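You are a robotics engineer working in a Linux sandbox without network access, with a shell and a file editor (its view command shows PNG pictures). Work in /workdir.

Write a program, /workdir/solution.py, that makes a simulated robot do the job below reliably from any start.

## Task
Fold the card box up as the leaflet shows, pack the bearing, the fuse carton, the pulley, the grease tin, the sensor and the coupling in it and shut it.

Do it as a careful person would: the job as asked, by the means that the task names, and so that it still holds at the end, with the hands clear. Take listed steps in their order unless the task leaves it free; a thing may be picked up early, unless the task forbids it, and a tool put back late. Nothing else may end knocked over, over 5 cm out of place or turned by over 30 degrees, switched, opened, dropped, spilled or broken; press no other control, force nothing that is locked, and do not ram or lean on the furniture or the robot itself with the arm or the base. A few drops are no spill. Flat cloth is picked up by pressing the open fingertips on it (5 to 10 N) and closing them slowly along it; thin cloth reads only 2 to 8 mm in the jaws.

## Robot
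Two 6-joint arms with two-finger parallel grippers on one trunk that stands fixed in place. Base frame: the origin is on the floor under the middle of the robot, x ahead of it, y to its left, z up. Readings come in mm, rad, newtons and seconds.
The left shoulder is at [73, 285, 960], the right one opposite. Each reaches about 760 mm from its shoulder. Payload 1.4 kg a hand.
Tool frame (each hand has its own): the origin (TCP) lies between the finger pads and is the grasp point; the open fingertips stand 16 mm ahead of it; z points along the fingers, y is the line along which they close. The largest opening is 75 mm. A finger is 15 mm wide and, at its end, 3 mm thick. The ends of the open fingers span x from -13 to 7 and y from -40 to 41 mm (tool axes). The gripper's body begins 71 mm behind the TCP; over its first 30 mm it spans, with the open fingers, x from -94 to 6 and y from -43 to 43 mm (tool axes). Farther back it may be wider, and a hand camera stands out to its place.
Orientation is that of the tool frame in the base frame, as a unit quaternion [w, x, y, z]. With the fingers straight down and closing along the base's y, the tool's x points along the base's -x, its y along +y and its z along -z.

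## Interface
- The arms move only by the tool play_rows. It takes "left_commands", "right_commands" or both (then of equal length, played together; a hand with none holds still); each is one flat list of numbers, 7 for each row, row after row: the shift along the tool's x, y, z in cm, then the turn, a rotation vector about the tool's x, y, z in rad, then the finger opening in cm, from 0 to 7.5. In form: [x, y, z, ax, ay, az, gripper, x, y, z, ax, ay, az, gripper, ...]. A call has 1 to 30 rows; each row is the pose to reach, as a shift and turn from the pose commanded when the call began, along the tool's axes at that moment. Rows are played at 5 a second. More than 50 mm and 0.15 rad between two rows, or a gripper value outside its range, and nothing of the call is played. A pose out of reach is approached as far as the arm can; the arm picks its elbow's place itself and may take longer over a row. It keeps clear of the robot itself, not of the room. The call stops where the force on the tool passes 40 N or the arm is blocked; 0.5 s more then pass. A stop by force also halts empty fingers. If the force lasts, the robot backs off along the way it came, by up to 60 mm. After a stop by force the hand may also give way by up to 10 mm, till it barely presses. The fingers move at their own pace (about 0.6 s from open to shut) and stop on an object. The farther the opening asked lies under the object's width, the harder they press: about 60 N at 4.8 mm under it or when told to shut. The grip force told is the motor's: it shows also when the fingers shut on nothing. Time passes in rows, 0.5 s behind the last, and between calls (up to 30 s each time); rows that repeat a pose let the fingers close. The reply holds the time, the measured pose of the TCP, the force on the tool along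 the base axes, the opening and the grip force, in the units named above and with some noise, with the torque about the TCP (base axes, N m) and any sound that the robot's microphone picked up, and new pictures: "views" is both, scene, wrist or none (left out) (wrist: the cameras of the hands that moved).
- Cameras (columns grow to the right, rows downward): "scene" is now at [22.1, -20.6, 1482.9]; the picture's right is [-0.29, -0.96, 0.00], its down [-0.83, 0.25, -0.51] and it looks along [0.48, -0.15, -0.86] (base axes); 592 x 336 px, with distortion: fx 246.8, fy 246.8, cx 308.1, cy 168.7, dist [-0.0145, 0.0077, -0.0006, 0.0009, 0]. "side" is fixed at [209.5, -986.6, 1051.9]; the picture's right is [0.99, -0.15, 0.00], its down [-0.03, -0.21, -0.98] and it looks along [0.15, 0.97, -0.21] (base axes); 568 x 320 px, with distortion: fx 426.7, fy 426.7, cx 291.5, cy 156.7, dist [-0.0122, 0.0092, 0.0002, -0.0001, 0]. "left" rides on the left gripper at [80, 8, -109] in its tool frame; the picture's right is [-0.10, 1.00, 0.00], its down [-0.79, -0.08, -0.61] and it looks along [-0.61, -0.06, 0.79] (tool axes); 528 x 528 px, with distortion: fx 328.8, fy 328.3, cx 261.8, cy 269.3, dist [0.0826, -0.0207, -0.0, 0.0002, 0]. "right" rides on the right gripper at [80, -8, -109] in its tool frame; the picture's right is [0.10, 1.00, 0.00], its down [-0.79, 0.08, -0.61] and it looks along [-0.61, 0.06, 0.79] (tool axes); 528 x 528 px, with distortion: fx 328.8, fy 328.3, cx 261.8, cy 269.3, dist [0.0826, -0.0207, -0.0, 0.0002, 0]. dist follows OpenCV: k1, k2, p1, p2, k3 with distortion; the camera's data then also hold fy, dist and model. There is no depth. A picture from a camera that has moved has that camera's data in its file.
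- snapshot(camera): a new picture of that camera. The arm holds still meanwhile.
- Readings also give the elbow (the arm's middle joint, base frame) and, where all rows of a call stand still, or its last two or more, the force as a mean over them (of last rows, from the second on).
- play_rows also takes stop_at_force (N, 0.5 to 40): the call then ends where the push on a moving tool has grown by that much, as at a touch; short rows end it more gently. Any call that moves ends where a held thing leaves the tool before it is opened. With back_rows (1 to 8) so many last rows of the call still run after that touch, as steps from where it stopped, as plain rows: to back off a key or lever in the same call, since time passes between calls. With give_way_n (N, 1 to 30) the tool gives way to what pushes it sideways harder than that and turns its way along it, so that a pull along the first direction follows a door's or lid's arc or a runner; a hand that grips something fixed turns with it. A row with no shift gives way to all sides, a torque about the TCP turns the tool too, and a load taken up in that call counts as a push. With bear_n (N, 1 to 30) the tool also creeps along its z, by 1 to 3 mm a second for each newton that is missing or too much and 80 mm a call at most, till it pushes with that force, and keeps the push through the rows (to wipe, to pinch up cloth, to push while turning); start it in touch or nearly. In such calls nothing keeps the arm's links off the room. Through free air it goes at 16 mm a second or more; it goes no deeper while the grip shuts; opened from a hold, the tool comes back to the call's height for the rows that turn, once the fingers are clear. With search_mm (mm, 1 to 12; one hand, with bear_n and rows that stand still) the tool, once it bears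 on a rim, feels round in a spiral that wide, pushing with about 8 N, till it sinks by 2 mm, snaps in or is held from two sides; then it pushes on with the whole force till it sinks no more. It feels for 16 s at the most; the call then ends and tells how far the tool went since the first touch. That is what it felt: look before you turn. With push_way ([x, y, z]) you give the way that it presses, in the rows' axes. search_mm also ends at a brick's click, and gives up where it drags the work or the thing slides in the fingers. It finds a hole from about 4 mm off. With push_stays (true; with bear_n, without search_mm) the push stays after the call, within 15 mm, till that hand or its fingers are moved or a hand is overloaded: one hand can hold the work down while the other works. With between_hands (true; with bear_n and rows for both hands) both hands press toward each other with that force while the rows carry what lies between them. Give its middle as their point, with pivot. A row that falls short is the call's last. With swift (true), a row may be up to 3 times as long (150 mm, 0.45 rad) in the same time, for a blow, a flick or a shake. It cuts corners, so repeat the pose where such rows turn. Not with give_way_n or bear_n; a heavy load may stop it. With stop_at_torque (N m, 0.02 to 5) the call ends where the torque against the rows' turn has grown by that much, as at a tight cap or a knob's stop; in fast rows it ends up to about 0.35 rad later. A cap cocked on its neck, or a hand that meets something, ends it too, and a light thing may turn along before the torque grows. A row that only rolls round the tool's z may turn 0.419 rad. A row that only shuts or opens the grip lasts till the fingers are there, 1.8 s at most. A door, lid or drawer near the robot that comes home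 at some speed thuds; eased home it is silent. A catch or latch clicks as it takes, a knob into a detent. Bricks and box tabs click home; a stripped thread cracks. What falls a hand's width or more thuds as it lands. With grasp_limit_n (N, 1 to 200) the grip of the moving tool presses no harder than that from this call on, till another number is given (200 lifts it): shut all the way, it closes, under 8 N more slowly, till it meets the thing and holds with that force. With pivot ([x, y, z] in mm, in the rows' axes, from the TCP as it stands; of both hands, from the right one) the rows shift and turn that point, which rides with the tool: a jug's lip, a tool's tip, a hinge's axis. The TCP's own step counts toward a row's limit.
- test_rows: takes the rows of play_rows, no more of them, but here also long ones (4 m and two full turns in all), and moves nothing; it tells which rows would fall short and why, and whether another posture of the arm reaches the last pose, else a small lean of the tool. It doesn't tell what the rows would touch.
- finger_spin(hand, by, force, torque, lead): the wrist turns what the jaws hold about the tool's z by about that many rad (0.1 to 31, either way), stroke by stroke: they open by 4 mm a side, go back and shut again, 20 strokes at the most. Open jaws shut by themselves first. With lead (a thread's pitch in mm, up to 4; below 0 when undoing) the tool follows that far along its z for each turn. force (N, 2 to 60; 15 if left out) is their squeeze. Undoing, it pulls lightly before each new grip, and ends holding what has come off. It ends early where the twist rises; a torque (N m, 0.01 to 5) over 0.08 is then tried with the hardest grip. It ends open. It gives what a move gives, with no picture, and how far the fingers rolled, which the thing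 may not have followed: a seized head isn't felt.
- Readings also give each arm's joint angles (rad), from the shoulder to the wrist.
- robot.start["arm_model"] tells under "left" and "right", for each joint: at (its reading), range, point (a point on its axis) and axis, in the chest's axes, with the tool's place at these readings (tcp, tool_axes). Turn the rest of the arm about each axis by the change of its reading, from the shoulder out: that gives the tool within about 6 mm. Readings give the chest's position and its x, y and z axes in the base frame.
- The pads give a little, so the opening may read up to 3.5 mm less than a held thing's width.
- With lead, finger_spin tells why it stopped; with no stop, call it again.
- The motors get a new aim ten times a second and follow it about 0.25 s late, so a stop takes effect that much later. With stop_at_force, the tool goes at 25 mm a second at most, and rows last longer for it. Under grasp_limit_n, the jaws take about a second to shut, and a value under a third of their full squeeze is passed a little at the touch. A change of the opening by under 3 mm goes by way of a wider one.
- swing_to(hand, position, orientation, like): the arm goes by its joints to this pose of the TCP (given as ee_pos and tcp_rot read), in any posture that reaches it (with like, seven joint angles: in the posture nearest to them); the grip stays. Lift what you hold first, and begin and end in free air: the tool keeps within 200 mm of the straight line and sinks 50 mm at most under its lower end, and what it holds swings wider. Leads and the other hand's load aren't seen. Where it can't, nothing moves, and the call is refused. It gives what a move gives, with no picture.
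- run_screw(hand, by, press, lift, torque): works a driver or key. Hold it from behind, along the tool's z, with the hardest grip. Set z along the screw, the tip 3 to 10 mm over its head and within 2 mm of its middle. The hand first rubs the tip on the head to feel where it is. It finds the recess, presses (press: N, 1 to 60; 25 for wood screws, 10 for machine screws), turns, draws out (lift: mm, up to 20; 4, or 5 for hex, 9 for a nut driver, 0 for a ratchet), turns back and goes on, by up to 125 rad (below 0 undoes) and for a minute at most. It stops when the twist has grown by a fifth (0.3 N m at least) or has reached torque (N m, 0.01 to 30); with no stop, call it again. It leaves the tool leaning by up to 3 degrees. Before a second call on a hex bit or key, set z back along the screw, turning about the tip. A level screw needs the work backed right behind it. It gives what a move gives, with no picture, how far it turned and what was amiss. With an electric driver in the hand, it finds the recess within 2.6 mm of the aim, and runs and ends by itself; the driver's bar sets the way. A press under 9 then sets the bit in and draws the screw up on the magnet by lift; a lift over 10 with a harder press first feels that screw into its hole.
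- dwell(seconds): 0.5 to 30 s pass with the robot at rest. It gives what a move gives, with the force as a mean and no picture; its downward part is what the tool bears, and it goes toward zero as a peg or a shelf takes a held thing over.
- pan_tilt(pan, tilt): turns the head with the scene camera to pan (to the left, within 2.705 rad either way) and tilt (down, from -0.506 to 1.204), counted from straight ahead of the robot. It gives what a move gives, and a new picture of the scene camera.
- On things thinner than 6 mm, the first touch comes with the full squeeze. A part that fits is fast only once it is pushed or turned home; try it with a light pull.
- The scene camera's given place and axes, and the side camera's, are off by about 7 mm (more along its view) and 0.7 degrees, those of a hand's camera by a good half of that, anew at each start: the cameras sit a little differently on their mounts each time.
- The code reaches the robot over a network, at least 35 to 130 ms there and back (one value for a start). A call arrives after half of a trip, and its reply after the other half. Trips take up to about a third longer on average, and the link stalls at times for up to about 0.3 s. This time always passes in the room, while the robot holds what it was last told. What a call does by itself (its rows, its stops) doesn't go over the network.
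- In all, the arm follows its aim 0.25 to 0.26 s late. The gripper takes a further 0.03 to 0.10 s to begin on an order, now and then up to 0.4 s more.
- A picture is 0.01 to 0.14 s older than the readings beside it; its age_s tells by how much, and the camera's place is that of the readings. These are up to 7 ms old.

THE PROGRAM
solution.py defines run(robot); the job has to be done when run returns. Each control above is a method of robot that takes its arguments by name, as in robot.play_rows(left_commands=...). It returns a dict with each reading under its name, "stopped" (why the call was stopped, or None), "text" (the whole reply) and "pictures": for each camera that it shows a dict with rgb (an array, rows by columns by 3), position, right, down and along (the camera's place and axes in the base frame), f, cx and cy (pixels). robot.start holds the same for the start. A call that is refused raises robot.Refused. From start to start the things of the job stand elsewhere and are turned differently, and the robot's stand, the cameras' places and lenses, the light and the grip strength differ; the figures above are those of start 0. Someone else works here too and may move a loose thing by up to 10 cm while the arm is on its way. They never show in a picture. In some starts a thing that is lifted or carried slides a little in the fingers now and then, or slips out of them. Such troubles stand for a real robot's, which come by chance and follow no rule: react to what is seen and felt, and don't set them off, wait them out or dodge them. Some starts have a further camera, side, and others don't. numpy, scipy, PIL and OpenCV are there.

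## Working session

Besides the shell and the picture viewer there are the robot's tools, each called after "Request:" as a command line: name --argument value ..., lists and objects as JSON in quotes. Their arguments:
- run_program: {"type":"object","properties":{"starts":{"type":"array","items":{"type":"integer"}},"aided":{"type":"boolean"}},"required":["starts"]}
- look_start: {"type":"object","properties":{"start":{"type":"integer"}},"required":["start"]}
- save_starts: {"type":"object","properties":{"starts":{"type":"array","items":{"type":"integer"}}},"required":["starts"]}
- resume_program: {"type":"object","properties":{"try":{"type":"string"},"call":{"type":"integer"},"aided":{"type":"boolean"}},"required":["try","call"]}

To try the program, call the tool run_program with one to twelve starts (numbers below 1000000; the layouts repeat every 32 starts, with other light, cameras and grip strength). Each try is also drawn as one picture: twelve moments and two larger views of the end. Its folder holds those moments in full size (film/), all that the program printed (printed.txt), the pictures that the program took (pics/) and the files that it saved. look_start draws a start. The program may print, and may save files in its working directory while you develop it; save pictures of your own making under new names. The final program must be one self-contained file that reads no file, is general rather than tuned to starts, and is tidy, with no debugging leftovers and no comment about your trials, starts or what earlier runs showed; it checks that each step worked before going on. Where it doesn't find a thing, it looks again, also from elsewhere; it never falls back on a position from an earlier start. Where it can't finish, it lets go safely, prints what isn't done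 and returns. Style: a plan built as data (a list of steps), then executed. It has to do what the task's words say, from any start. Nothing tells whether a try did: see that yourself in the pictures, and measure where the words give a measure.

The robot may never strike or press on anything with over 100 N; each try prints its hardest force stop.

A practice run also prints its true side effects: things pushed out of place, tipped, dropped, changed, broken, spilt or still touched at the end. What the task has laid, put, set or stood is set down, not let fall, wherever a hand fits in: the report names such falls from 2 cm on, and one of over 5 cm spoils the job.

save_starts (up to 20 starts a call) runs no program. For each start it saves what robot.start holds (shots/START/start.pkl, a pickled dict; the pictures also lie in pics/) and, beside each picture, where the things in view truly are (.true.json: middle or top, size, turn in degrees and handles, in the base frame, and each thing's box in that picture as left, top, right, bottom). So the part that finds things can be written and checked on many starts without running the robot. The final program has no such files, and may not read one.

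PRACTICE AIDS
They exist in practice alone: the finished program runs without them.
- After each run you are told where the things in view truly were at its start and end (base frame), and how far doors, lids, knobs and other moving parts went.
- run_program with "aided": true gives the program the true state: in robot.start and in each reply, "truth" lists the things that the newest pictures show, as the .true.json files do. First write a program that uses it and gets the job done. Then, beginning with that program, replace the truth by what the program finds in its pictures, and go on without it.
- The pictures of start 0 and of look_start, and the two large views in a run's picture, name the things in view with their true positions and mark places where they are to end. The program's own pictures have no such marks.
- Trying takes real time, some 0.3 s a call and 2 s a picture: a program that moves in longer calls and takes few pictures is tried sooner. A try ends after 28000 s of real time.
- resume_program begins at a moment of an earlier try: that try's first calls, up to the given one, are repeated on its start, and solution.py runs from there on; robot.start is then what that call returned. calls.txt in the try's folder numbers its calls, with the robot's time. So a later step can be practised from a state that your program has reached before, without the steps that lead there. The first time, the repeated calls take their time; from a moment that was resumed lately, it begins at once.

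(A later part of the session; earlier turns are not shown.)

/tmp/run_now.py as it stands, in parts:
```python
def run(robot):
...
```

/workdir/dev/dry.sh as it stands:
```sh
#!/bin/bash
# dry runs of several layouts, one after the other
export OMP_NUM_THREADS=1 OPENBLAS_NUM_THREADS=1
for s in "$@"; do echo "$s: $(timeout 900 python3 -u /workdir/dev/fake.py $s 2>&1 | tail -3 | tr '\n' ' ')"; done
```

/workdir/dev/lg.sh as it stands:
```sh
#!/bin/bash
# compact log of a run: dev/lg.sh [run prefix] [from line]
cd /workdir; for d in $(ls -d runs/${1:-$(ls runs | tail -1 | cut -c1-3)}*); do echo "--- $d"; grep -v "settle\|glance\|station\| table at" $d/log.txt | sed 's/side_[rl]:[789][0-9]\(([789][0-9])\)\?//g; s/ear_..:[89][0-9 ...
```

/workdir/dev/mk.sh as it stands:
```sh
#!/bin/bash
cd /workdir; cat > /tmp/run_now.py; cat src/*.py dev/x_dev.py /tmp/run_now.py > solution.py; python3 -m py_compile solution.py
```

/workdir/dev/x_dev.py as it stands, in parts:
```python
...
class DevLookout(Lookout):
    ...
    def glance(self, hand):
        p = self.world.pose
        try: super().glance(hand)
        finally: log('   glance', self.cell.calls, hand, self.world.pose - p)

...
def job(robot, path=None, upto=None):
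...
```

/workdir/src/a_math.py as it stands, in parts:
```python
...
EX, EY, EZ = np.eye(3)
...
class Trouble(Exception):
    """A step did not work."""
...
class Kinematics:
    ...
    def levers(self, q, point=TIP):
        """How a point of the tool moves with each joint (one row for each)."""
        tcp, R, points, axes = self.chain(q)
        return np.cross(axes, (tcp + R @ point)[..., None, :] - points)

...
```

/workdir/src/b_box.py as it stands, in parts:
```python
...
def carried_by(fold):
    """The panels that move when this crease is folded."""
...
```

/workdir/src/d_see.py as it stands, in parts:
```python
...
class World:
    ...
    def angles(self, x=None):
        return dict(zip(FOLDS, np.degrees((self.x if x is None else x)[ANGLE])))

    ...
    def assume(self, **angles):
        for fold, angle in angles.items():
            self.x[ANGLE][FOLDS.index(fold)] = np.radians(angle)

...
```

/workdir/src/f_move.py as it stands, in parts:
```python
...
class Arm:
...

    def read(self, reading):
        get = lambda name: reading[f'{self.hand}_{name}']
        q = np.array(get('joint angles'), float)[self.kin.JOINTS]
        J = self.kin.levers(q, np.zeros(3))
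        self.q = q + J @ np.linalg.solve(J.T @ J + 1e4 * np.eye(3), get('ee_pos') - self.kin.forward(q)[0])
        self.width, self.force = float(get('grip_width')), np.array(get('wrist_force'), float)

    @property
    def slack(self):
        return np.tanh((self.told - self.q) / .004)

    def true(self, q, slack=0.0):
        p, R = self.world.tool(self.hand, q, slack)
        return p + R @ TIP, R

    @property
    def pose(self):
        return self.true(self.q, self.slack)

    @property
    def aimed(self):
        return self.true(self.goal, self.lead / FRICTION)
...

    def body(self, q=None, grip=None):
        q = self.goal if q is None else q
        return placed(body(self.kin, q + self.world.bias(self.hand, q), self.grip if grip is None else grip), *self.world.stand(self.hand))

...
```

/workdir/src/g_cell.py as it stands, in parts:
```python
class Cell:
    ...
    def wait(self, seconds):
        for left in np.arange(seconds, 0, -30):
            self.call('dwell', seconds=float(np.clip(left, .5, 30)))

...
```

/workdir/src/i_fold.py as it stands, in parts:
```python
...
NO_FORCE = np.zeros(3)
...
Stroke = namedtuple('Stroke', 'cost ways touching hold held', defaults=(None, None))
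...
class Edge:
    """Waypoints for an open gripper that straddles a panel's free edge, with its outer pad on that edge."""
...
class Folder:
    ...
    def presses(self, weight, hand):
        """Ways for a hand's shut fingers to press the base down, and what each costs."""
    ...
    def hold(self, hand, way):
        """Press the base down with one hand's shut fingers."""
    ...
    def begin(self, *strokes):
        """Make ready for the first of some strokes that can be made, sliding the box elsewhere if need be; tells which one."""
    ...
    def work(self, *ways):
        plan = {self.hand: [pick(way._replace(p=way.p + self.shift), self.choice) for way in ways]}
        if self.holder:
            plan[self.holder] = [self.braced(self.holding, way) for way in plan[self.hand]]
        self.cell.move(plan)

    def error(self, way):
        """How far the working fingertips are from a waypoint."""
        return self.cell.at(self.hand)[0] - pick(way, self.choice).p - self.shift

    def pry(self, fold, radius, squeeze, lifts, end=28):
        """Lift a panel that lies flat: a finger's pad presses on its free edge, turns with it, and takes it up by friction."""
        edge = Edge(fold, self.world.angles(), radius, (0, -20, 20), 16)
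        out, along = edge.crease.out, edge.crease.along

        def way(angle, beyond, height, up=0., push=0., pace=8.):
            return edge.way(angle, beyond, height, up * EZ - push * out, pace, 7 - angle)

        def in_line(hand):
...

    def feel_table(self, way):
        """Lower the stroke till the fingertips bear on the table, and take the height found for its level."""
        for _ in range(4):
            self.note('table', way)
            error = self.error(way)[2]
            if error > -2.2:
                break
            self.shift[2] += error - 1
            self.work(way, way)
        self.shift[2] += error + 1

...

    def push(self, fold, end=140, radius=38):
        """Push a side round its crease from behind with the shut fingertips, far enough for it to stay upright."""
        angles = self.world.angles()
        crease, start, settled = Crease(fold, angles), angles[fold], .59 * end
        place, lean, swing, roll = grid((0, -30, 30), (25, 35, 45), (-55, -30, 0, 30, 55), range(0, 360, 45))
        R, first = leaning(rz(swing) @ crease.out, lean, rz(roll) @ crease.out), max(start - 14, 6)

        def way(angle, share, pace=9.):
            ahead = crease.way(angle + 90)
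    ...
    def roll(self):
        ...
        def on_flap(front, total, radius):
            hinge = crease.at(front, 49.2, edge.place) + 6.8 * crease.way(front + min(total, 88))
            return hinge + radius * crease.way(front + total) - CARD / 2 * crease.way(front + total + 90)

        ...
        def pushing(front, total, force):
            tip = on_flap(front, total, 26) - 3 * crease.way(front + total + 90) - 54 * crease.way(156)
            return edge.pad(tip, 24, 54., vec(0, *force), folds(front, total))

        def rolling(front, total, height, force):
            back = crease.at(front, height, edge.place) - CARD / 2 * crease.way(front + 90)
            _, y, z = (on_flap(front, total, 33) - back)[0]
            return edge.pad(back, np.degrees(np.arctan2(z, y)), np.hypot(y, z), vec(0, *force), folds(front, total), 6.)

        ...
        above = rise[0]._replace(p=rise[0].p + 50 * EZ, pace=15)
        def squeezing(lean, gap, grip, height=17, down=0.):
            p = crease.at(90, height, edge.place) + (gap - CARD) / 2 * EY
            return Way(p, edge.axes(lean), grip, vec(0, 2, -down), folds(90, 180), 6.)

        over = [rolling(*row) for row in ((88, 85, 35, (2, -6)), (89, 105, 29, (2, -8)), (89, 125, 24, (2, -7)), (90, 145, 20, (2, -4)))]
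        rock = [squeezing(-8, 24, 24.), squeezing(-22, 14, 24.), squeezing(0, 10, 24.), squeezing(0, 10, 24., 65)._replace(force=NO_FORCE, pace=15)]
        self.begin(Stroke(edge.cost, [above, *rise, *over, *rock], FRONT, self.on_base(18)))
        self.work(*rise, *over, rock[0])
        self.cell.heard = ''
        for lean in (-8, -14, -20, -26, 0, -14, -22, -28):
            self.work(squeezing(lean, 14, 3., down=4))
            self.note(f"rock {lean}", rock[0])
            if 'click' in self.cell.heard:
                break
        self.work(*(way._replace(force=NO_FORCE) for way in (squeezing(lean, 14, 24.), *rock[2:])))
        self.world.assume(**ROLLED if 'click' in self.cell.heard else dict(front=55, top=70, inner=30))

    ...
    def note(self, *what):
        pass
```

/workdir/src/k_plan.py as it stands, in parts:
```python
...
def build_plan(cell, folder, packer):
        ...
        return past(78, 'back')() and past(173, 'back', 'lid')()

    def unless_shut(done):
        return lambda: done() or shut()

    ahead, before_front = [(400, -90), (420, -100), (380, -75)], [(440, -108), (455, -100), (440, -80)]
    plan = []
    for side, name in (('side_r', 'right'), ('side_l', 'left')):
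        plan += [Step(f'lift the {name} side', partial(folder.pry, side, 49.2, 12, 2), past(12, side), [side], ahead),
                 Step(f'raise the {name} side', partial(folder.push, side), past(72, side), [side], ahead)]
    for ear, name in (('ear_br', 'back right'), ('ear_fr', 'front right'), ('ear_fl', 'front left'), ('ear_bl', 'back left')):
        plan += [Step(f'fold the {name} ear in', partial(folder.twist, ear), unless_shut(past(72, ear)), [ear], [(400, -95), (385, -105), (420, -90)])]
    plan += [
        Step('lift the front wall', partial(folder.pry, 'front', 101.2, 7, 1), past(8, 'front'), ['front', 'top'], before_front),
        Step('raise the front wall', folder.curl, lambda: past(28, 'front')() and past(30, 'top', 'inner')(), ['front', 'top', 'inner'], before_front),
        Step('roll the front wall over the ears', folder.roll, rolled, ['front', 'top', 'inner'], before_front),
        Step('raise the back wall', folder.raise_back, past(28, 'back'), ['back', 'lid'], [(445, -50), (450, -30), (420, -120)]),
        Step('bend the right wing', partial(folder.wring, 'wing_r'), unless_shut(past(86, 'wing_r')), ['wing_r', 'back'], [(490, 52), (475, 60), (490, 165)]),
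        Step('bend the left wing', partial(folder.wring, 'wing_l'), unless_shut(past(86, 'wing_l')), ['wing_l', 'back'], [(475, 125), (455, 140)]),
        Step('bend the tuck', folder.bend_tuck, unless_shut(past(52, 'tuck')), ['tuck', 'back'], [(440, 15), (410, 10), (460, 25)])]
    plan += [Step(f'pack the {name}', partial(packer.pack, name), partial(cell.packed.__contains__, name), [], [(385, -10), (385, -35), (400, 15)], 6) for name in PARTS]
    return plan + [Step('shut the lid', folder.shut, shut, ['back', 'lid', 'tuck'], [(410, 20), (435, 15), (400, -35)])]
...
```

```bash
cd /workdir; dev/lg.sh
```

```text
--- runs/072_start30
> 453 left p [0 -164 34] z [17 12 -98] x [98 -2 17] hold [36 0 5] [-37 -30 -88] [87 -45 -21] -20
V 7 1 2 [-178 2]F[7 -6]L7A[0 0 0]
 0 [-178 2]F[8 -3]L7A[0 0 0]
 2 [-177 7]F[7 -2]L5A[2 1 0]
 4 [-176 13]F[8 -2]L3A[4 2 2]
 6 [-176 17]F[7 -2]L1A[5 4 3]
 9 [-175 22]F[7 -1]L-1A[6 5 4]
 12 [-173 28]F[7 -2]L-4A[8 7 6]
 15 [-171 35]F[7 -3]L-7A[10 9 8]
 18 [-168 40]F[6 -3]L-10A[12 11 10]
 21 [-165 46]F[6 -4]L-13A[14 13 11]
 25 [-121 53]F[2 -4]L-8A[1 -1 -1]
V 7 1.4 2 [-177 2]F[7 -5]L7A[1 -1 -1]
 0 [-176 2]F[8 -2]L7A[1 -1 -1]
 2 [-176 7]F[7 -3]L4A[3 0 0]
 4 [-175 12]F[7 -2]L2A[4 2 2]
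 6 [-175 17]F[7 -2]L-1A[5 3 3]
 9 [-174 22]F[7 -2]L-5A[7 5 4]
 12 [-172 28]F[6 -4]L-9A[9 7 6]
 15 [-170 34]F[6 -3]L-13A[10 9 8]
 18 [-167 40]F[6 -2]L-17A[13 10 9]
 21 [-165 45]F[5 -3]L-21A[15 12 11]
 25 [-133 49]F[1 -3]L-19A[1 -1 0]
V 8.5 1.2 2 [-174 2]F[8 -4]L7A[1 -1 0]
 0 [-174 3]F[9 -3]L7A[1 -1 0]
 2 [-174 10]F[9 -5]L5A[3 0 0]
 4 [-99 33]F[2 -3]L17A[3 0 0]
V 5.5 1.2 2 [-175 3]F[6 -6]L7A[2 0 0]
 0 [-175 2]F[6 -3]L7A[2 0 0]
 2 [-175 7]F[6 -3]L5A[4 0 0]
 4 [-174 12]F[6 -2]L3A[6 1 1]
 6 [-174 16]F[6 -2]L1A[7 3 2]
 9 [-173 21]F[5 -2]L-3A[9 4 4]
 12 [-171 27]F[5 -3]L-6A[11 6 5]
 15 [-169 33]F[5 -2]L-10A[12 7 6]
 18 [-168 37]F[5 -1]L-13A[14 9 8]
 21 [-165 43]F[4 -1]L-16A[16 10 9]
 25 [-161 50]F[4 -2]L-21A[20 11 10]
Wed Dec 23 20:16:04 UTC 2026
```

```bash
cd /workdir; cat > /tmp/ed.py <<'EOF'
s = open('src/i_fold.py').read()
a, b = s.index('    def pry('), s.index('    def feel_table')
s = s[:a] + '''    def pry(self, fold, radius, squeeze):
        """Lift a panel that lies flat: a finger's pad presses on its free edge, turns with it, and takes it up by friction.

        The first lift leaves a gap under the edge, which gives the second a surer hold."""
        edge = Edge(fold, self.world.angles(), radius, (0, -20, 20), 16)
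        out, along = edge.crease.out, edge.crease.along

        def way(angle, beyond, height, up=0., push=0., pace=8.):
            return edge.way(angle, beyond, height, up * EZ - push * out, pace, 7 - angle)

        def in_line(hand):
            cost, press, touching = self.presses(20, hand)
            return cost + abs(press.p @ along) / 30, press, touching

        above = way(0, 10, 30, pace=20)
        down = [way(0, 8, 7, pace=12), way(0, 8, 0, pace=2.3), way(0, 8, 0, -2), way(0, 8, 0, -5)]
        engage = [way(0, 0, 0, up, push, 4) for up, push in ((-5, 2), (-5, squeeze + 2), (-5, squeeze + 2), (-3, squeeze))]
        lifts = [[way(angle, 0, 0, np.interp(angle * radius, (0, 440), (.3, 2)), squeeze) for angle in end * np.linspace(0, 1, 10) ** 1.25] for end in (22, 30)]
        leave = [way(16, 0, 0, 0, 3), way(5, 3, 0), way(0, 14, 6), above]
        self.begin(Stroke(edge.cost, [above, *down, *engage, *lifts[-1], *leave], [*carried_by(fold), 'base'], in_line))
        for _ in range(6):
            self.work(*down)
            self.feel_table(down[-1])
            self.work(*engage, *lifts[0])
            self.note(f'pry {self.cell.arms[self.hand].borne:.2f}', lifts[0][-1])
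            if self.cell.arms[self.hand].borne < .5:
                self.work(*(way(0, beyond, 20 + radius / 2, pace=20) for beyond in (-35, 15)), above)
                self.lookout.glance(self.hand)
                continue
            self.cell.wait(5)
            self.work(*leave)
            self.world.assume(**{fold: self.world.angles()[fold] + 8})
            if not (lifts := lifts[1:]):
                return
        raise Trouble(f'the edge of the {fold} keeps slipping')

''' + s[b:]
s = s.replace("def push(self, fold, end=140, radius=38):", "def push(self, fold, end=150, radius=38):")
s = s.replace("on_flap(front, total, 26)", "on_flap(front, total, 30)").replace("on_flap(front, total, 33)", "on_flap(front, total, 32)")
open('src/i_fold.py', 'w').write(s)
s = open('src/k_plan.py').read()
s = s.replace("side, 49.2, 12, 2)", "side, 49.2, 12)").replace("'front', 101.2, 7, 1)", "'front', 101.2, 6)")
open('src/k_plan.py', 'w').write(s)
s = open('src/f_move.py').read()
s = s.replace('''    def body(self, q=None''', '''    @property
    def borne(self):
        """The share of the force asked for that the fingertips meet with."""
        now, asked = (push @ self.kin.levers(self.q) for push in (self.told - self.q - self.lead - self.trim, self.push))
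        return now @ asked / (asked @ asked)

    def body(self, q=None''')
open('src/f_move.py', 'w').write(s)
EOF
python3 /tmp/ed.py; cat dev/fake.py; grep -n "def levers" -A8 src/a_math.py; (dev/dry.sh 30 0 > /tmp/d1.txt &  dev/dry.sh 21 8 > /tmp/d2.txt; wait); cat /tmp/d1.txt /tmp/d2.txt
```

```text
"""Dry run on a robot that follows its commands; the looks are replaced by the truth of a layout."""
import sys, os, re, pickle, runpy, json, glob, numpy as np, time
os.environ['DRY'] = '1'; S = sys.argv[1]; os.makedirs(f'/tmp/dry{S}', exist_ok=True); os.chdir(f'/tmp/dry{S}'); open('log.txt', 'w')
exec(compile(open('/workdir/solution.py').read(), 'solution.py', 'exec'))
st = pickle.load(open(f'/workdir/shots/{S}/start.pkl', 'rb'))
T = {t['name']: t for f in glob.glob(f'/workdir/shots/{S}/pics/*.true.json') for t in json.load(open(f))['things']}
class Fake:
    start = st; t = 0
    def reply(self):
        c = Fake.cell; r = dict(time_s=round(self.t, 1), text='time_s', stopped=None, pictures=st['pictures'], truth=[])
        for h, a in c.arms.items():
            q = np.zeros(7); q[a.kin.JOINTS] = a.goal
            r.update({h + '_joint angles': q, h + '_ee_pos': a.kin.forward(a.goal)[0], h + '_grip_width': max(a.grip, 30 * Fake.part), h + '_wrist_force': np.zeros(3), h + '_grasp_force': 0})
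        return r
    part = 0
    def play_rows(self, **kw):
        Fake.part = {30: 1, 200: 0}.get(kw.get('grasp_limit_n'), Fake.part)
        rows = [np.reshape(v, (-1, 7)) for k, v in kw.items() if k.endswith('commands')]; self.t += .2 * len(rows[0]) + .65; return self.reply()
    def dwell(self, seconds): self.t += seconds; return self.reply()
    def __getattr__(self, n): return lambda **kw: self.reply()
call = Dev.call
def spy(self, n, **kw): Fake.cell = self; self.heard = 'click'; return call(self, n, **kw)
Dev.call = spy
def bearings(self):
    c = self.cell; c.park(*HANDS); b = T['card box']; self.world.pose = (*b['centre'][:2], b['yaw'])
    c.lying = {n: Sighting(1, vec(*T[n]['centre'][:2], 744), T[n]['yaw']) for n in PARTS if n in T}
    G = {n: vec(a, b, 0) for n, (a, b) in zip(PARTS, [(-45, -80), (45, -80), (-45, 0), (45, 0), (-45, 80), (45, 80)])}
    if len(c.lying) < 2: raise Trouble('layout unknown')
    P = np.array([s.foot for s in c.lying.values()]); Q = np.array([G[n] for n in c.lying])
    yaw = min(np.arange(0, 360, 1.), key=lambda a: np.var(P - Q @ rz(a).T, 0).sum()); mid = (P - Q @ rz(yaw).T).mean(0)
    c.lying = {n: c.lying.get(n, Sighting(1, mid + rz(yaw) @ G[n], yaw)) for n in PARTS}
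    self.tray = Sighting(1, vec(*mid[:2], TABLE), yaw); c.blocks['tray'] = prism(self.tray.foot + rim(*TRAY_SIZE) @ rz(yaw).T, 2, 752, yaw)
    L = json.load(open('/workdir/dev/leaflets.json')).get(S, [645, 556, -70])
    c.blocks['leaflet'] = prism(vec(*L[:2], 0) + rim(424, 150) @ rz(L[2]).T, 20, 1015)
Lookout.get_bearings = bearings
World.fit = lambda self, pic: (100, 1.); World.scan = World.fit_fingers = lambda *a: None; World.misfits = lambda *a: []
Lookout.picture = lambda self, camera: self.cell.call('snapshot', camera=camera) and None; DevLookout.picture = Lookout.picture
Lookout.take_stock = lambda *a: None; Lookout.sight = lambda self, hand, name, last: last
t = time.time(); run(Fake()); print('cpu', time.time() - t)
143:    def levers(self, q, point=TIP):
144-        """How a point of the tool moves with each joint (one row for each)."""
145-        tcp, R, points, axes = self.chain(q)
146-        return np.cross(axes, (tcp + R @ point)[..., None, :] - points)
147-
148-    def margin(self, q):
149-        return np.minimum(q - self.limits[:, 0], self.limits[:, 1] - q).min(-1)
150-
151-    def inverse(self, p, R):
30: cpu 0.9371485710144043 
0: cpu 0.8966293334960938 
21: cpu 0.9909522533416748 
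8: cpu 0.8909897804260254 
```

```bash
cd /workdir; cat > dev/full.sh <<'EOF'
#!/bin/bash
printf '\n\ndef run(robot):\n    job(robot%s)\n' "$1" | /workdir/dev/mk.sh
EOF
chmod +x dev/full.sh; dev/full.sh; (dev/dry.sh 30 0 > /tmp/d1.txt &  dev/dry.sh 21 8 > /tmp/d2.txt; wait); cat /tmp/d1.txt /tmp/d2.txt; grep -h "station\|==\|##" /tmp/dry30/log.txt | cut -c1-150 | head -50
```

```text
30: DONE 508 1205.0 cpu 110.58717751502991 
0: DONE 547 1290.8 cpu 117.38650012016296 
21: DONE 535 1266.0 cpu 99.40162396430969 
8: DONE 569 1350.5 cpu 207.39476490020752 
== lift the right side
  station [422 59 -92]2.5 1 0.7s
== raise the right side
  station [422 59 -92]1.5 1 0.7s
== lift the left side
  station [422 59 -92]2.4 1 1.5s
== raise the left side
  station [422 59 -92]0.7 1 0.5s
== fold the back right ear in
  station [422 59 -92]2.0 1 0.3s
== fold the front right ear in
  station [422 59 -92]1.5 1 1.0s
== fold the front left ear in
  station [422 59 -92]2.4 1 1.5s
== fold the back left ear in
  station [422 59 -92]2.4 1 0.9s
== lift the front wall
  station [422 59 -92]4.0 [452 89 -99]3.1 [437 89 -77]3.9 [452 134 -99]3.1 [437 44 -77]3.9 5 10.4s
## lift the front wall: the box had to be slid to a better place
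== lift the front wall
  station [452 89 -100]3.1 [452 89 -100]3.1 [437 89 -107]2.4 [437 89 -77]3.9 4 7.8s
== raise the front wall
  station [452 89 -100]2.7 [452 89 -100]2.7 [437 89 -107]2.5 [437 89 -77]3.1 4 16.9s
== roll the front wall over the ears
  station [452 89 -100]inf [452 89 -100]inf [437 89 -107]2.5 [437 89 -77]3.4 [452 134 -100]2.6 5 19.5s
## roll the front wall over the ears: the box had to be slid to a better place
== roll the front wall over the ears
  station [437 89 -107]2.5 1 4.4s
== raise the back wall
  station [437 89 -107]0.5 1 0.1s
== bend the right wing
  station [437 89 -107]inf [497 89 163]0.6 [497 134 163]0.5 3 1.7s
## bend the right wing: the box had to be slid to a better place
== bend the right wing
  station [497 134 163]0.5 1 0.5s
== bend the left wing
  station [497 134 163]1.2 1 0.4s
== bend the tuck
  station [497 134 163]inf [437 89 13]1.7 [467 89 28]2.7 [407 89 13]1.2 4 5.0s
## bend the tuck: the box had to be slid to a better place
== bend the tuck
  station [407 89 13]1.2 1 1.4s
== pack the bearing
  station [407 89 13]inf [407 89 13]inf [392 89 -9]4.4 [392 89 -32]3.1 [407 134 13]inf [407 44 13]2.8 6 3.9s
## pack the bearing: the box had to be slid to a better place
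== pack the bearing
  station [407 44 13]2.8 1 0.8s
== pack the fuse carton
  station [407 44 13]2.8 1 0.6s
== pack the pulley
```

```bash
cd /workdir; cat > /tmp/ed.py <<'EOF'
s = open('src/i_fold.py').read()
s = s.replace('''        self.work(*rise, *over, rock[0])
        self.cell.heard = ''
''', '''        for w in (*rise, *over, rock[0]):
            self.work(w)
            self.note('roll', w)
            if self.error(w)[2] > 16:
                self.work(w._replace(force=NO_FORCE, p=w.p + 50 * EZ, grip=w.grip + 10))
                raise Trouble('the flap does not go down')
        self.cell.heard = ''
''')
s = s.replace('''    def push(self, fold, end=150, radius=38):
        """Push a side round its crease from behind with the shut fingertips, far enough for it to stay upright."""
        angles = self.world.angles()
''', '''    def push(self, fold, radius=38):
        """Push a side round its crease from behind with the shut fingertips, far enough for it to stay upright."""
        angles = self.world.angles()
        end = 150 if max(angles[ear] for ear in carried_by(fold)[1:]) < 25 else 98
''')
open('src/i_fold.py', 'w').write(s)
EOF
python3 /tmp/ed.py; dev/full.sh
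```

```text
(no output)
```

Request:
run_program --starts '[1,2,3,7,9,11]' --aided true

```text
start 1: the program ran to its end; ended at 957 s after 377 calls; force stops 0; side effects: none; picture: runs/073_start1/film.png
truly, at the start (base frame, mm): card box middle [307.0, 73.0, 741.0], turned -76.0 degrees; bearing middle [477.0, -325.0, 752.0], turned 88.0 degrees; card box inside top [309.0, 73.0, 743.0], turned -76.0 degrees; fuse carton middle [488.0, -236.0, 753.0], turned 79.0 degrees; pulley middle [398.0, -316.0, 754.0], turned 83.0 degrees; grease tin middle [408.0, -226.0, 753.0], turned 95.0 degrees; sensor middle [318.0, -302.0, 753.0], turned 86.0 degrees; coupling middle [329.0, -217.0, 755.0], turned 83.0 degrees; card box right front ear middle [236.0, -65.0, 741.0], turned to -0.0 degrees (shut 90.0, open 0.0); card box right side middle [336.0, -40.0, 741.0], turned to 0.0 degrees (shut 90.0, open 0.0); card box front wall middle [209.0, 48.0, 741.0], turned to -0.0 degrees (shut 90.0, open 0.0); card box wall top middle [182.0, 41.0, 741.0], turned to -0.0 degrees (shut 90.0, open 0.0); card box inner wall middle [155.0, 34.0, 741.0], turned to -0.0 degrees (shut 90.0, open 0.0); card box right back ear middle [433.0, -15.0, 741.0], turned to 0.0 degrees (shut 90.0, open 0.0); spares tray middle [403.0, -271.0, 746.0], turned 83.0 degrees; card box back wall middle [405.0, 98.0, 741.0], turned to -0.0 degrees (shut 90.0, open 0.0)
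truly, at the end (base frame, mm): card box middle [434.0, 90.0, 742.0], turned -113.0 degrees; bearing middle [477.0, -325.0, 752.0], turned 88.0 degrees; card box inside top [436.0, 89.0, 743.0], turned -113.0 degrees; fuse carton middle [488.0, -236.0, 753.0], turned 79.0 degrees; pulley middle [398.0, -316.0, 754.0], turned 83.0 degrees; grease tin middle [408.0, -226.0, 753.0], turned 95.0 degrees; sensor middle [318.0, -302.0, 753.0], turned 86.0 degrees; coupling middle [329.0, -217.0, 755.0], turned 83.0 degrees; spares tray middle [403.0, -271.0, 746.0], turned 83.0 degrees; card box leaflet middle [599.0, 590.0, 873.0], turned -73.0 degrees; card box left front ear middle [386.0, 185.0, 771.0], turned to 72.9 degrees (shut 90.0, open 0.0); card box inner wall middle [331.0, 135.0, 802.0], turned to 1.4 degrees (shut 90.0, open 0.0)
truly, parts that move: card box right front ear turns from 90 (shut) to 0 (open) degrees: -0 at the start, -27.9 to 139.7 on the way, 82.6 at the end; card box right side turns from 90 (shut) to 0 (open) degrees: 0 at the start, 0 to 146.8 on the way, 81.9 at the end; card box front wall turns from 90 (shut) to 0 (open) degrees: -0 at the start, -0 to 90.6 on the way, 36.6 at the end; card box wall top turns from 90 (shut) to 0 (open) degrees: -0 at the start, -1 to 99.3 on the way, 57.8 at the end; card box inner wall turns from 90 (shut) to 0 (open) degrees: -0 at the start, -0.7 to 10.6 on the way, 1.4 at the end; card box right back ear turns from 90 (shut) to 0 (open) degrees: 0 at the start, -27.9 to 147.2 on the way, 86.7 at the end; card box back wall turns from 90 (shut) to 0 (open) degrees: -0 at the start, -0.6 to 0.4 on the way, 0 at the end; card box left side turns from 90 (shut) to 0 (open) degrees: 0 at the start, 0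 to 152 on the way, 79.5 at the end
FAILED could not fold the front left ear in 377 957.2

start 2: the program ran to its end; ended at 1868 s after 712 calls; force stops 0; side effects: none; picture: runs/073_start2/film.png
truly, at the start (base frame, mm): card box middle [349.0, 152.0, 741.0], turned -64.0 degrees; bearing middle [319.0, -141.0, 752.0], turned -87.0 degrees; card box inside top [350.0, 152.0, 743.0], turned -64.0 degrees; fuse carton middle [317.0, -231.0, 753.0], turned -96.0 degrees; pulley middle [399.0, -143.0, 754.0], turned -92.0 degrees; grease tin middle [396.0, -233.0, 753.0], turned -80.0 degrees; sensor middle [479.0, -150.0, 753.0], turned -89.0 degrees; coupling middle [476.0, -236.0, 755.0], turned -92.0 degrees; card box front wall middle [258.0, 107.0, 741.0], turned to -0.0 degrees (shut 90.0, open 0.0); card box right side middle [400.0, 47.0, 741.0], turned to 0.0 degrees (shut 90.0, open 0.0); card box right front ear middle [308.0, 2.0, 741.0], turned to -0.0 degrees (shut 90.0, open 0.0); card box wall top middle [233.0, 95.0, 741.0], turned to -0.0 degrees (shut 90.0, open 0.0); spares tray middle [398.0, -188.0, 746.0], turned -92.0 degrees; card box inner wall middle [208.0, 83.0, 741.0], turned to -0.0 degrees (shut 90.0, open 0.0); card box back wall middle [440.0, 196.0, 741.0], turned to -0.0 degrees (shut 90.0, open 0.0); card box right back ear middle [490.0, 92.0, 741.0], turned to 0.0 degrees (shut 90.0, open 0.0)
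truly, at the end (base frame, mm): card box middle [389.0, 93.0, 741.0], turned -105.0 degrees; bearing middle [436.0, 136.0, 751.0], turned -173.0 degrees; card box inside top [391.0, 92.0, 743.0], turned -105.0 degrees; fuse carton middle [317.0, -231.0, 753.0], turned -96.0 degrees; pulley middle [399.0, -143.0, 754.0], turned -92.0 degrees; grease tin middle [396.0, -233.0, 753.0], turned -80.0 degrees; sensor middle [479.0, -150.0, 753.0], turned -89.0 degrees; coupling middle [476.0, -236.0, 755.0], turned -92.0 degrees; card box left front ear middle [335.0, 173.0, 766.0], turned to 89.6 degrees (shut 90.0, open 0.0); card box leaflet middle [589.0, 599.0, 873.0], turned -106.0 degrees
truly, parts that move: card box front wall turns from 90 (shut) to 0 (open) degrees: -0 at the start, -0 to 90.6 on the way, 89.5 at the end; card box right side turns from 90 (shut) to 0 (open) degrees: 0 at the start, 0 to 143.1 on the way, 89.1 at the end; card box right front ear turns from 90 (shut) to 0 (open) degrees: -0 at the start, -19.4 to 137.4 on the way, 89.6 at the end; card box wall top turns from 90 (shut) to 0 (open) degrees: -0 at the start, -1.1 to 97.9 on the way, 81.8 at the end; card box inner wall turns from 90 (shut) to 0 (open) degrees: -0 at the start, -0.8 to 110.3 on the way, 97.2 at the end; card box back wall turns from 90 (shut) to 0 (open) degrees: -0 at the start, -0.2 to 40.7 on the way, 36.6 at the end; card box right back ear turns from 90 (shut) to 0 (open) degrees: 0 at the start, -19.4 to 136.5 on the way, 84.6 at the end; card box left side turns from 90 (shut) to 0 (open) degrees: 0 at the start, 0 to 148.9 on the way, 89.5 at the end
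FAILED could not pack the fuse carton 712 1856.0

start 3: the program ran to its end; ended at 2574 s after 965 calls; force stops 0; side effects: none; picture: runs/073_start3/film.png
truly, at the start (base frame, mm): card box middle [377.0, 257.0, 741.0], turned -95.0 degrees; bearing middle [588.0, -80.0, 752.0], turned -178.0 degrees; card box inside top [379.0, 257.0, 743.0], turned -95.0 degrees; fuse carton middle [498.0, -75.0, 753.0], turned 173.0 degrees; pulley middle [584.0, -160.0, 754.0], turned 177.0 degrees; grease tin middle [494.0, -154.0, 753.0], turned -171.0 degrees; sensor middle [575.0, -240.0, 753.0], turned 180.0 degrees; coupling middle [489.0, -234.0, 755.0], turned 177.0 degrees; card box right side middle [368.0, 141.0, 741.0], turned to 0.0 degrees (shut 90.0, open 0.0); card box right front ear middle [266.0, 149.0, 741.0], turned to -0.0 degrees (shut 90.0, open 0.0); card box right back ear middle [468.0, 133.0, 741.0], turned to 0.0 degrees (shut 90.0, open 0.0); card box front wall middle [276.0, 265.0, 741.0], turned to -0.0 degrees (shut 90.0, open 0.0); spares tray middle [539.0, -157.0, 746.0], turned 177.0 degrees; card box wall top middle [248.0, 267.0, 741.0], turned to -0.0 degrees (shut 90.0, open 0.0); card box inner wall middle [221.0, 269.0, 741.0], turned to -0.0 degrees (shut 90.0, open 0.0); card box back wall middle [478.0, 249.0, 741.0], turned to -0.0 degrees (shut 90.0, open 0.0)
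truly, at the end (base frame, mm): card box middle [439.0, 133.0, 741.0], turned -27.0 degrees; bearing middle [588.0, -80.0, 752.0], turned -178.0 degrees; card box inside top [440.0, 135.0, 743.0], turned -27.0 degrees; fuse carton middle [498.0, -75.0, 753.0], turned 173.0 degrees; pulley middle [584.0, -160.0, 754.0], turned 177.0 degrees; grease tin middle [494.0, -155.0, 753.0], turned -171.0 degrees; sensor middle [575.0, -240.0, 753.0], turned 180.0 degrees; coupling middle [489.0, -234.0, 755.0], turned 177.0 degrees; card box left lid wing middle [439.0, 325.0, 821.0], turned to 95.2 degrees (shut 90.0, open 0.0); card box lid flap middle [544.0, 342.0, 865.0], turned to 67.7 degrees (shut 90.0, open 0.0); card box left back ear middle [416.0, 231.0, 767.0], turned to 81.8 degrees (shut 90.0, open 0.0); card box lid middle [519.0, 294.0, 804.0], turned to 8.0 degrees (shut 90.0, open 0.0)
truly, parts that move: card box right side turns from 90 (shut) to 0 (open) degrees: 0 at the start, 0 to 145.8 on the way, 89.6 at the end; card box right front ear turns from 90 (shut) to 0 (open) degrees: -0 at the start, -26.8 to 142.7 on the way, 89.6 at the end; card box right back ear turns from 90 (shut) to 0 (open) degrees: 0 at the start, -26.8 to 140.2 on the way, 83.6 at the end; card box front wall turns from 90 (shut) to 0 (open) degrees: -0 at the start, -0 to 91.5 on the way, 89.5 at the end; card box wall top turns from 90 (shut) to 0 (open) degrees: -0 at the start, -1.1 to 109.2 on the way, 82.6 at the end; card box inner wall turns from 90 (shut) to 0 (open) degrees: -0 at the start, -1.4 to 103.7 on the way, 96.5 at the end; card box back wall turns from 90 (shut) to 0 (open) degrees: -0 at the start, -0.1 to 38.1 on the way, 26.7 at the end; card box left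 front ear turns from 90 (shut) to 0 (open) degrees: -0 at the start, -27.8 to 139.9 on the way, 89.6 at the end
FAILED could not raise the back wall 965 2574.3

start 7: the program ran to its end; ended at 1144 s after 465 calls; force stops 0; side effects: none; picture: runs/073_start7/film.png
truly, at the start (base frame, mm): card box middle [281.0, 185.0, 741.0], turned -93.0 degrees; bearing middle [522.0, -120.0, 752.0], turned -165.0 degrees; card box inside top [283.0, 185.0, 743.0], turned -93.0 degrees; fuse carton middle [433.0, -135.0, 753.0], turned -174.0 degrees; pulley middle [536.0, -199.0, 754.0], turned -170.0 degrees; grease tin middle [447.0, -214.0, 753.0], turned -158.0 degrees; sensor middle [545.0, -279.0, 753.0], turned -167.0 degrees; coupling middle [461.0, -293.0, 755.0], turned -170.0 degrees; card box right side middle [276.0, 69.0, 741.0], turned to 0.0 degrees (shut 90.0, open 0.0); card box right front ear middle [174.0, 74.0, 741.0], turned to -0.0 degrees (shut 90.0, open 0.0); card box right back ear middle [377.0, 65.0, 741.0], turned to 0.0 degrees (shut 90.0, open 0.0); spares tray middle [491.0, -206.0, 746.0], turned -170.0 degrees; card box front wall middle [180.0, 190.0, 741.0], turned to -0.0 degrees (shut 90.0, open 0.0); card box back wall middle [383.0, 181.0, 741.0], turned to -0.0 degrees (shut 90.0, open 0.0); card box right lid wing middle [477.0, 71.0, 741.0], turned to 0.0 degrees (shut 90.0, open 0.0); card box inner wall middle [125.0, 193.0, 741.0], turned to -0.0 degrees (shut 90.0, open 0.0)
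truly, at the end (base frame, mm): card box middle [450.0, 114.0, 741.0], turned -99.0 degrees; bearing middle [522.0, -120.0, 752.0], turned -165.0 degrees; card box inside top [452.0, 114.0, 743.0], turned -99.0 degrees; fuse carton middle [433.0, -135.0, 753.0], turned -174.0 degrees; pulley middle [536.0, -199.0, 754.0], turned -170.0 degrees; grease tin middle [447.0, -214.0, 753.0], turned -158.0 degrees; sensor middle [545.0, -279.0, 753.0], turned -167.0 degrees; coupling middle [461.0, -293.0, 755.0], turned -170.0 degrees; card box leaflet middle [538.0, 583.0, 873.0], turned -89.0 degrees; card box left front ear middle [384.0, 192.0, 771.0], turned to 80.6 degrees (shut 90.0, open 0.0)
truly, parts that move: card box right side turns from 90 (shut) to 0 (open) degrees: 0 at the start, 0 to 148.9 on the way, 88.6 at the end; card box right front ear turns from 90 (shut) to 0 (open) degrees: -0 at the start, -37.2 to 141.8 on the way, 83.4 at the end; card box right back ear turns from 90 (shut) to 0 (open) degrees: 0 at the start, -37.1 to 148.2 on the way, 87.1 at the end; card box front wall turns from 90 (shut) to 0 (open) degrees: -0 at the start, -0 to 0.5 on the way, 0 at the end; card box back wall turns from 90 (shut) to 0 (open) degrees: -0 at the start, -0.2 to 0.2 on the way, 0 at the end; card box right lid wing turns from 90 (shut) to 0 (open) degrees: 0 at the start, 0 to 0.1 on the way, 0 at the end; card box inner wall turns from 90 (shut) to 0 (open) degrees: -0 at the start, -0.3 to 0.1 on the way, 0.1 at the end; card box left front ear turns from 90 (shut) to 0 (open) degrees: -0 at the start, -71.2 to 136.6 on the way, 80.6 at the end
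FAILED could not lift the front wall 465 1144.3

start 9: the program ran to its end; ended at 38 s after 22 calls; force stops 0; side effects: none; picture: runs/073_start9/film.png
truly, at the start (base frame, mm): card box middle [392.0, 70.0, 741.0], turned -114.0 degrees; bearing middle [413.0, -244.0, 752.0], turned -148.0 degrees; card box inside top [394.0, 69.0, 743.0], turned -114.0 degrees; fuse carton middle [333.0, -284.0, 753.0], turned -157.0 degrees; pulley middle [449.0, -315.0, 754.0], turned -153.0 degrees; grease tin middle [369.0, -356.0, 753.0], turned -141.0 degrees; sensor middle [482.0, -388.0, 753.0], turned -150.0 degrees; coupling middle [405.0, -427.0, 755.0], turned -153.0 degrees; card box right front ear middle [251.0, 5.0, 741.0], turned to -0.0 degrees (shut 90.0, open 0.0); card box right side middle [345.0, -37.0, 741.0], turned to 0.0 degrees (shut 90.0, open 0.0); spares tray middle [409.0, -335.0, 746.0], turned -153.0 degrees; card box front wall middle [300.0, 111.0, 741.0], turned to -0.0 degrees (shut 90.0, open 0.0); card box wall top middle [274.0, 122.0, 741.0], turned to -0.0 degrees (shut 90.0, open 0.0); card box inner wall middle [249.0, 133.0, 741.0], turned to 0.0 degrees (shut 90.0, open 0.0); card box right back ear middle [437.0, -77.0, 741.0], turned to 0.0 degrees (shut 90.0, open 0.0); card box back wall middle [485.0, 29.0, 741.0], turned to -0.0 degrees (shut 90.0, open 0.0)
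truly, at the end (base frame, mm): card box middle [392.0, 70.0, 741.0], turned -114.0 degrees; bearing middle [413.0, -244.0, 752.0], turned -148.0 degrees; card box inside top [394.0, 69.0, 743.0], turned -114.0 degrees; fuse carton middle [333.0, -284.0, 753.0], turned -157.0 degrees; pulley middle [449.0, -315.0, 754.0], turned -153.0 degrees; grease tin middle [369.0, -356.0, 753.0], turned -141.0 degrees; sensor middle [482.0, -388.0, 753.0], turned -150.0 degrees; coupling middle [405.0, -427.0, 755.0], turned -153.0 degrees; card box left lid wing middle [618.0, 85.0, 741.0], turned to 0.0 degrees (shut 90.0, open 0.0); card box left back ear middle [531.0, 135.0, 741.0], turned to 0.0 degrees (shut 90.0, open 0.0); card box lid middle [572.0, -10.0, 741.0], turned to 0.0 degrees (shut 90.0, open 0.0); card box back wall middle [485.0, 29.0, 741.0], turned to -0.0 degrees (shut 90.0, open 0.0); card box lid flap middle [656.0, -48.0, 741.0], turned to 0.0 degrees (shut 90.0, open 0.0); card box left side middle [439.0, 176.0, 741.0], turned to 0.0 degrees (shut 90.0, open 0.0); card box right lid wing middle [532.0, -108.0, 741.0], turned to 0.0 degrees (shut 90.0, open 0.0); card box right back ear middle [437.0, -77.0, 741.0], turned to 0.0 degrees (shut 90.0, open 0.0)
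truly, parts that move: card box right front ear turns from 90 (shut) to 0 (open) degrees: -0 at the start, -0 to -0 on the way, -0 at the end; card box right side turns from 90 (shut) to 0 (open) degrees: 0 at the start, 0 to 0 on the way, 0 at the end; card box front wall turns from 90 (shut) to 0 (open) degrees: -0 at the start, -0 to -0 on the way, -0 at the end; card box wall top turns from 90 (shut) to 0 (open) degrees: -0 at the start, -0 to -0 on the way, -0 at the end; card box inner wall turns from 90 (shut) to 0 (open) degrees: 0 at the start, 0 to 0 on the way, 0 at the end; card box right back ear turns from 90 (shut) to 0 (open) degrees: 0 at the start, 0 to 0 on the way, 0 at the end; card box back wall turns from 90 (shut) to 0 (open) degrees: -0 at the start, -0 to -0 on the way, -0 at the end; card box right lid wing turns from 90 (shut) to 0 (open) degrees: 0 at the start, 0 to 0 on the way, 0 at the end
FAILED no free way for the left hand 22 37.6

start 11: the program ran to its end; ended at 498 s after 210 calls; force stops 0; side effects: none; picture: runs/073_start11/film.png
truly, at the start (base frame, mm): card box middle [377.0, 146.0, 741.0], turned -114.0 degrees; bearing middle [361.0, -116.0, 752.0], turned -101.0 degrees; card box inside top [379.0, 145.0, 743.0], turned -114.0 degrees; fuse carton middle [336.0, -202.0, 753.0], turned -110.0 degrees; pulley middle [438.0, -138.0, 754.0], turned -106.0 degrees; grease tin middle [413.0, -224.0, 753.0], turned -94.0 degrees; sensor middle [514.0, -164.0, 753.0], turned -103.0 degrees; coupling middle [490.0, -247.0, 755.0], turned -106.0 degrees; card box right side middle [330.0, 40.0, 741.0], turned to 0.0 degrees (shut 90.0, open 0.0); card box right front ear middle [236.0, 82.0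, 741.0], turned to -0.0 degrees (shut 90.0, open 0.0); spares tray middle [425.0, -181.0, 746.0], turned -106.0 degrees; card box front wall middle [285.0, 187.0, 741.0], turned to -0.0 degrees (shut 90.0, open 0.0); card box wall top middle [259.0, 199.0, 741.0], turned to -0.0 degrees (shut 90.0, open 0.0); card box right back ear middle [422.0, -1.0, 741.0], turned to 0.0 degrees (shut 90.0, open 0.0); card box inner wall middle [234.0, 210.0, 741.0], turned to 0.0 degrees (shut 90.0, open 0.0); card box back wall middle [470.0, 105.0, 741.0], turned to -0.0 degrees (shut 90.0, open 0.0)
truly, at the end (base frame, mm): card box middle [383.0, 120.0, 741.0], turned -112.0 degrees; bearing middle [361.0, -116.0, 752.0], turned -101.0 degrees; card box inside top [384.0, 119.0, 743.0], turned -112.0 degrees; fuse carton middle [336.0, -202.0, 753.0], turned -110.0 degrees; pulley middle [438.0, -138.0, 754.0], turned -106.0 degrees; grease tin middle [413.0, -224.0, 753.0], turned -94.0 degrees; sensor middle [514.0, -164.0, 753.0], turned -103.0 degrees; coupling middle [490.0, -247.0, 755.0], turned -106.0 degrees; card box left front ear middle [331.0, 264.0, 751.0], turned to 0.0 degrees (shut 90.0, open 0.0); card box inner wall middle [238.0, 178.0, 742.0], turned to 0.0 degrees (shut 90.0, open 0.0); card box wall top middle [263.0, 168.0, 742.0], turned to 0.0 degrees (shut 90.0, open 0.0)
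truly, parts that move: card box right side turns from 90 (shut) to 0 (open) degrees: 0 at the start, 0 to 157.7 on the way, 93.7 at the end; card box right front ear turns from 90 (shut) to 0 (open) degrees: -0 at the start, -68.5 to -0 on the way, -37.5 at the end; card box front wall turns from 90 (shut) to 0 (open) degrees: -0 at the start, -0 to -0 on the way, 0 at the end; card box wall top turns from 90 (shut) to 0 (open) degrees: -0 at the start, -0 to -0 on the way, 0 at the end; card box right back ear turns from 90 (shut) to 0 (open) degrees: 0 at the start, -68.4 to 0.1 on the way, -37.5 at the end; card box inner wall turns from 90 (shut) to 0 (open) degrees: 0 at the start, 0 to 0 on the way, 0 at the end; card box back wall turns from 90 (shut) to 0 (open) degrees: -0 at the start, -0 to 0.1 on the way, 0 at the end; card box right lid wing turns from 90 (shut) to 0 (open) degrees: 0 at the start, 0 to 0 on the way, 0 at the end
FAILED could not raise the left side 210 498.2
```

```bash
cd /workdir; dev/lg.sh 073_start11 | sed 's/ hold \[[^]]*\] \[[^]]*\] \[[^]]*\]//' | cut -c1-150; dev/lg.sh 073_start9
```

```text
--- runs/073_start11
calibrated 43 68.4 {'bearing': '[372 -125 744]', 'fuse carton': '[348 -210 744]', 'pulley': '[450 -148 744]', 'grease tin': '[422 -232 744]', 'sensor'
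SURVEY 46 t 72 cpu 13 [390 148 -114] [13.4 1.7 0.1] lying 6 packed 0
== lift the right side
> 46 left p [0 0 63] z [0 0 -100] x [77 -64 0]
 51 slid at [21 17 3] err [-7 4 0] felt [2 0 -16] w 65.9 box [381 126 -114 0]
## lift the right side: the box had to be slid to a better place
SURVEY 60 t 121 cpu 35 [393 127 -114] [11.9 2.4 0.3] lying 6 packed 0
== lift the right side
> 60 right p [127 0 35] z [-11 34 -93] x [4 94 34] -20
 69 pry 0.19 at [46 1 42] err [-68 1 28] felt [-3 1 0] w 48.0 hold [2 -2 -1] side_r:16 box [381 125 -114 0]
 73 pry 0.29 at [53 -2 36] err [-61 -2 22] felt [-4 1 1] w 48.4 hold [3 -3 -1] side_r:115 box [381 125 -114 0]
 78 pry 0.31 at [55 -2 36] err [-59 -2 20] felt [-4 1 1] w 48.4 hold [2 -1 0] side_r:112 box [381 125 -114 0]
 83 pry 0.27 at [52 -2 38] err [-62 -2 22] felt [-4 1 1] w 48.4 hold [2 -1 0] side_r:114 box [381 125 -114 0]
 88 pry 0.24 at [50 -2 41] err [-64 -2 24] felt [-3 1 1] w 48.4 hold [2 -1 0] side_r:116 box [381 125 -114 0]
 93 pry 0.22 at [48 -2 42] err [-66 -2 24] felt [-3 1 1] w 48.4 hold [2 -1 0] side_r:117 box [381 125 -114 0]
## lift the right side: the edge of the side_r keeps slipping
SURVEY 106 t 239 cpu 64 [397 121 -112] [13.5 1.3 -0.1] side_r:60(62) lying 6 packed 0
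== raise the right side
> 106 right p [149 0 66] z [-57 0 -82] x [0 -100 0] -20
 119 reached 155.7 at [52 5 19] err [-3 5 9] felt [-4 -1 -9] w 0.0 hold [2 1 0] side_r:158 ear_br:-68 ear_fr:-68 box [383 120 -112 0]
SURVEY 130 t 295 cpu 69 [396 121 -112] [13.2 1.2 -0.2] ear_fr:-1(-38) ear_br:-36(-38) lying 6 packed 0
== lift the left side
> 130 left p [-127 -20 33] z [12 0 -99] x [0 -100 0] -19
 139 pry 0.94 at [-111 -21 12] err [3 -1 -2] felt [11 0 4] w 48.8 hold [-2 -2 -3] side_l:21 ear_fr:-38 ear_br:-38 box [383 120 -112 0]
 143 pry 0.84 at [-103 -20 23] err [9 0 6] felt [9 0 0] w 48.8 hold [-1 -2 -3] side_l:47 ear_fr:-38 ear_br:-38 box [383 120 -112 0]
SURVEY 155 t 368 cpu 78 [397 121 -112] [13.9 1.3 -0.1] side_l:21(23) ear_fr:0(-38) ear_br:-31(-38) lying 6 packed 0
== raise the left side
> 155 left p [-158 0 45] z [42 0 -91] x [0 -100 0] -20
## raise the left side: no free way for the left hand
SURVEY 168 t 400 cpu 83 [397 122 -112] [13.7 1.7 -0. ] side_l:22(23) ear_fr:0(-38) ear_br:-31(-38) lying 6 packed 0
== raise the left side
> 168 left p [-158 0 45] z [42 0 -91] x [0 -100 0] -20
## raise the left side: no free way for the left hand
SURVEY 182 t 432 cpu 87 [396 121 -112] [13.3 1. -0. ] side_l:21(23) ear_fr:-33(-38) ear_br:-35(-38) lying 6 packed 0
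== raise the left side
> 182 left p [-158 0 45] z [42 0 -91] x [0 -100 0] -20
## raise the left side: no free way for the left hand
SURVEY 196 t 465 cpu 91 [396 121 -112] [13.5 1.4 0.1] side_l:22(23) ear_fr:-31(-38) ear_br:-31(-38) lying 6 packed 0
== raise the left side
> 196 left p [-158 0 45] z [42 0 -91] x [0 -100 0] -20
## raise the left side: no free way for the left hand
SURVEY 210 t 498 cpu 94 [396 121 -112] [13.5 0.9 0. ] side_l:22(23) ear_fr:-37(-38) ear_br:-38(-38) inner:3(0) lying 6 packed 0
FAILED could not raise the left side
FAILED could not raise the left side 210 498.2
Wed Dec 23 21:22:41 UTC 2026
--- runs/073_start9
FAILED no free way for the left hand
FAILED no free way for the left hand 22 37.6
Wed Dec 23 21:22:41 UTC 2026
```

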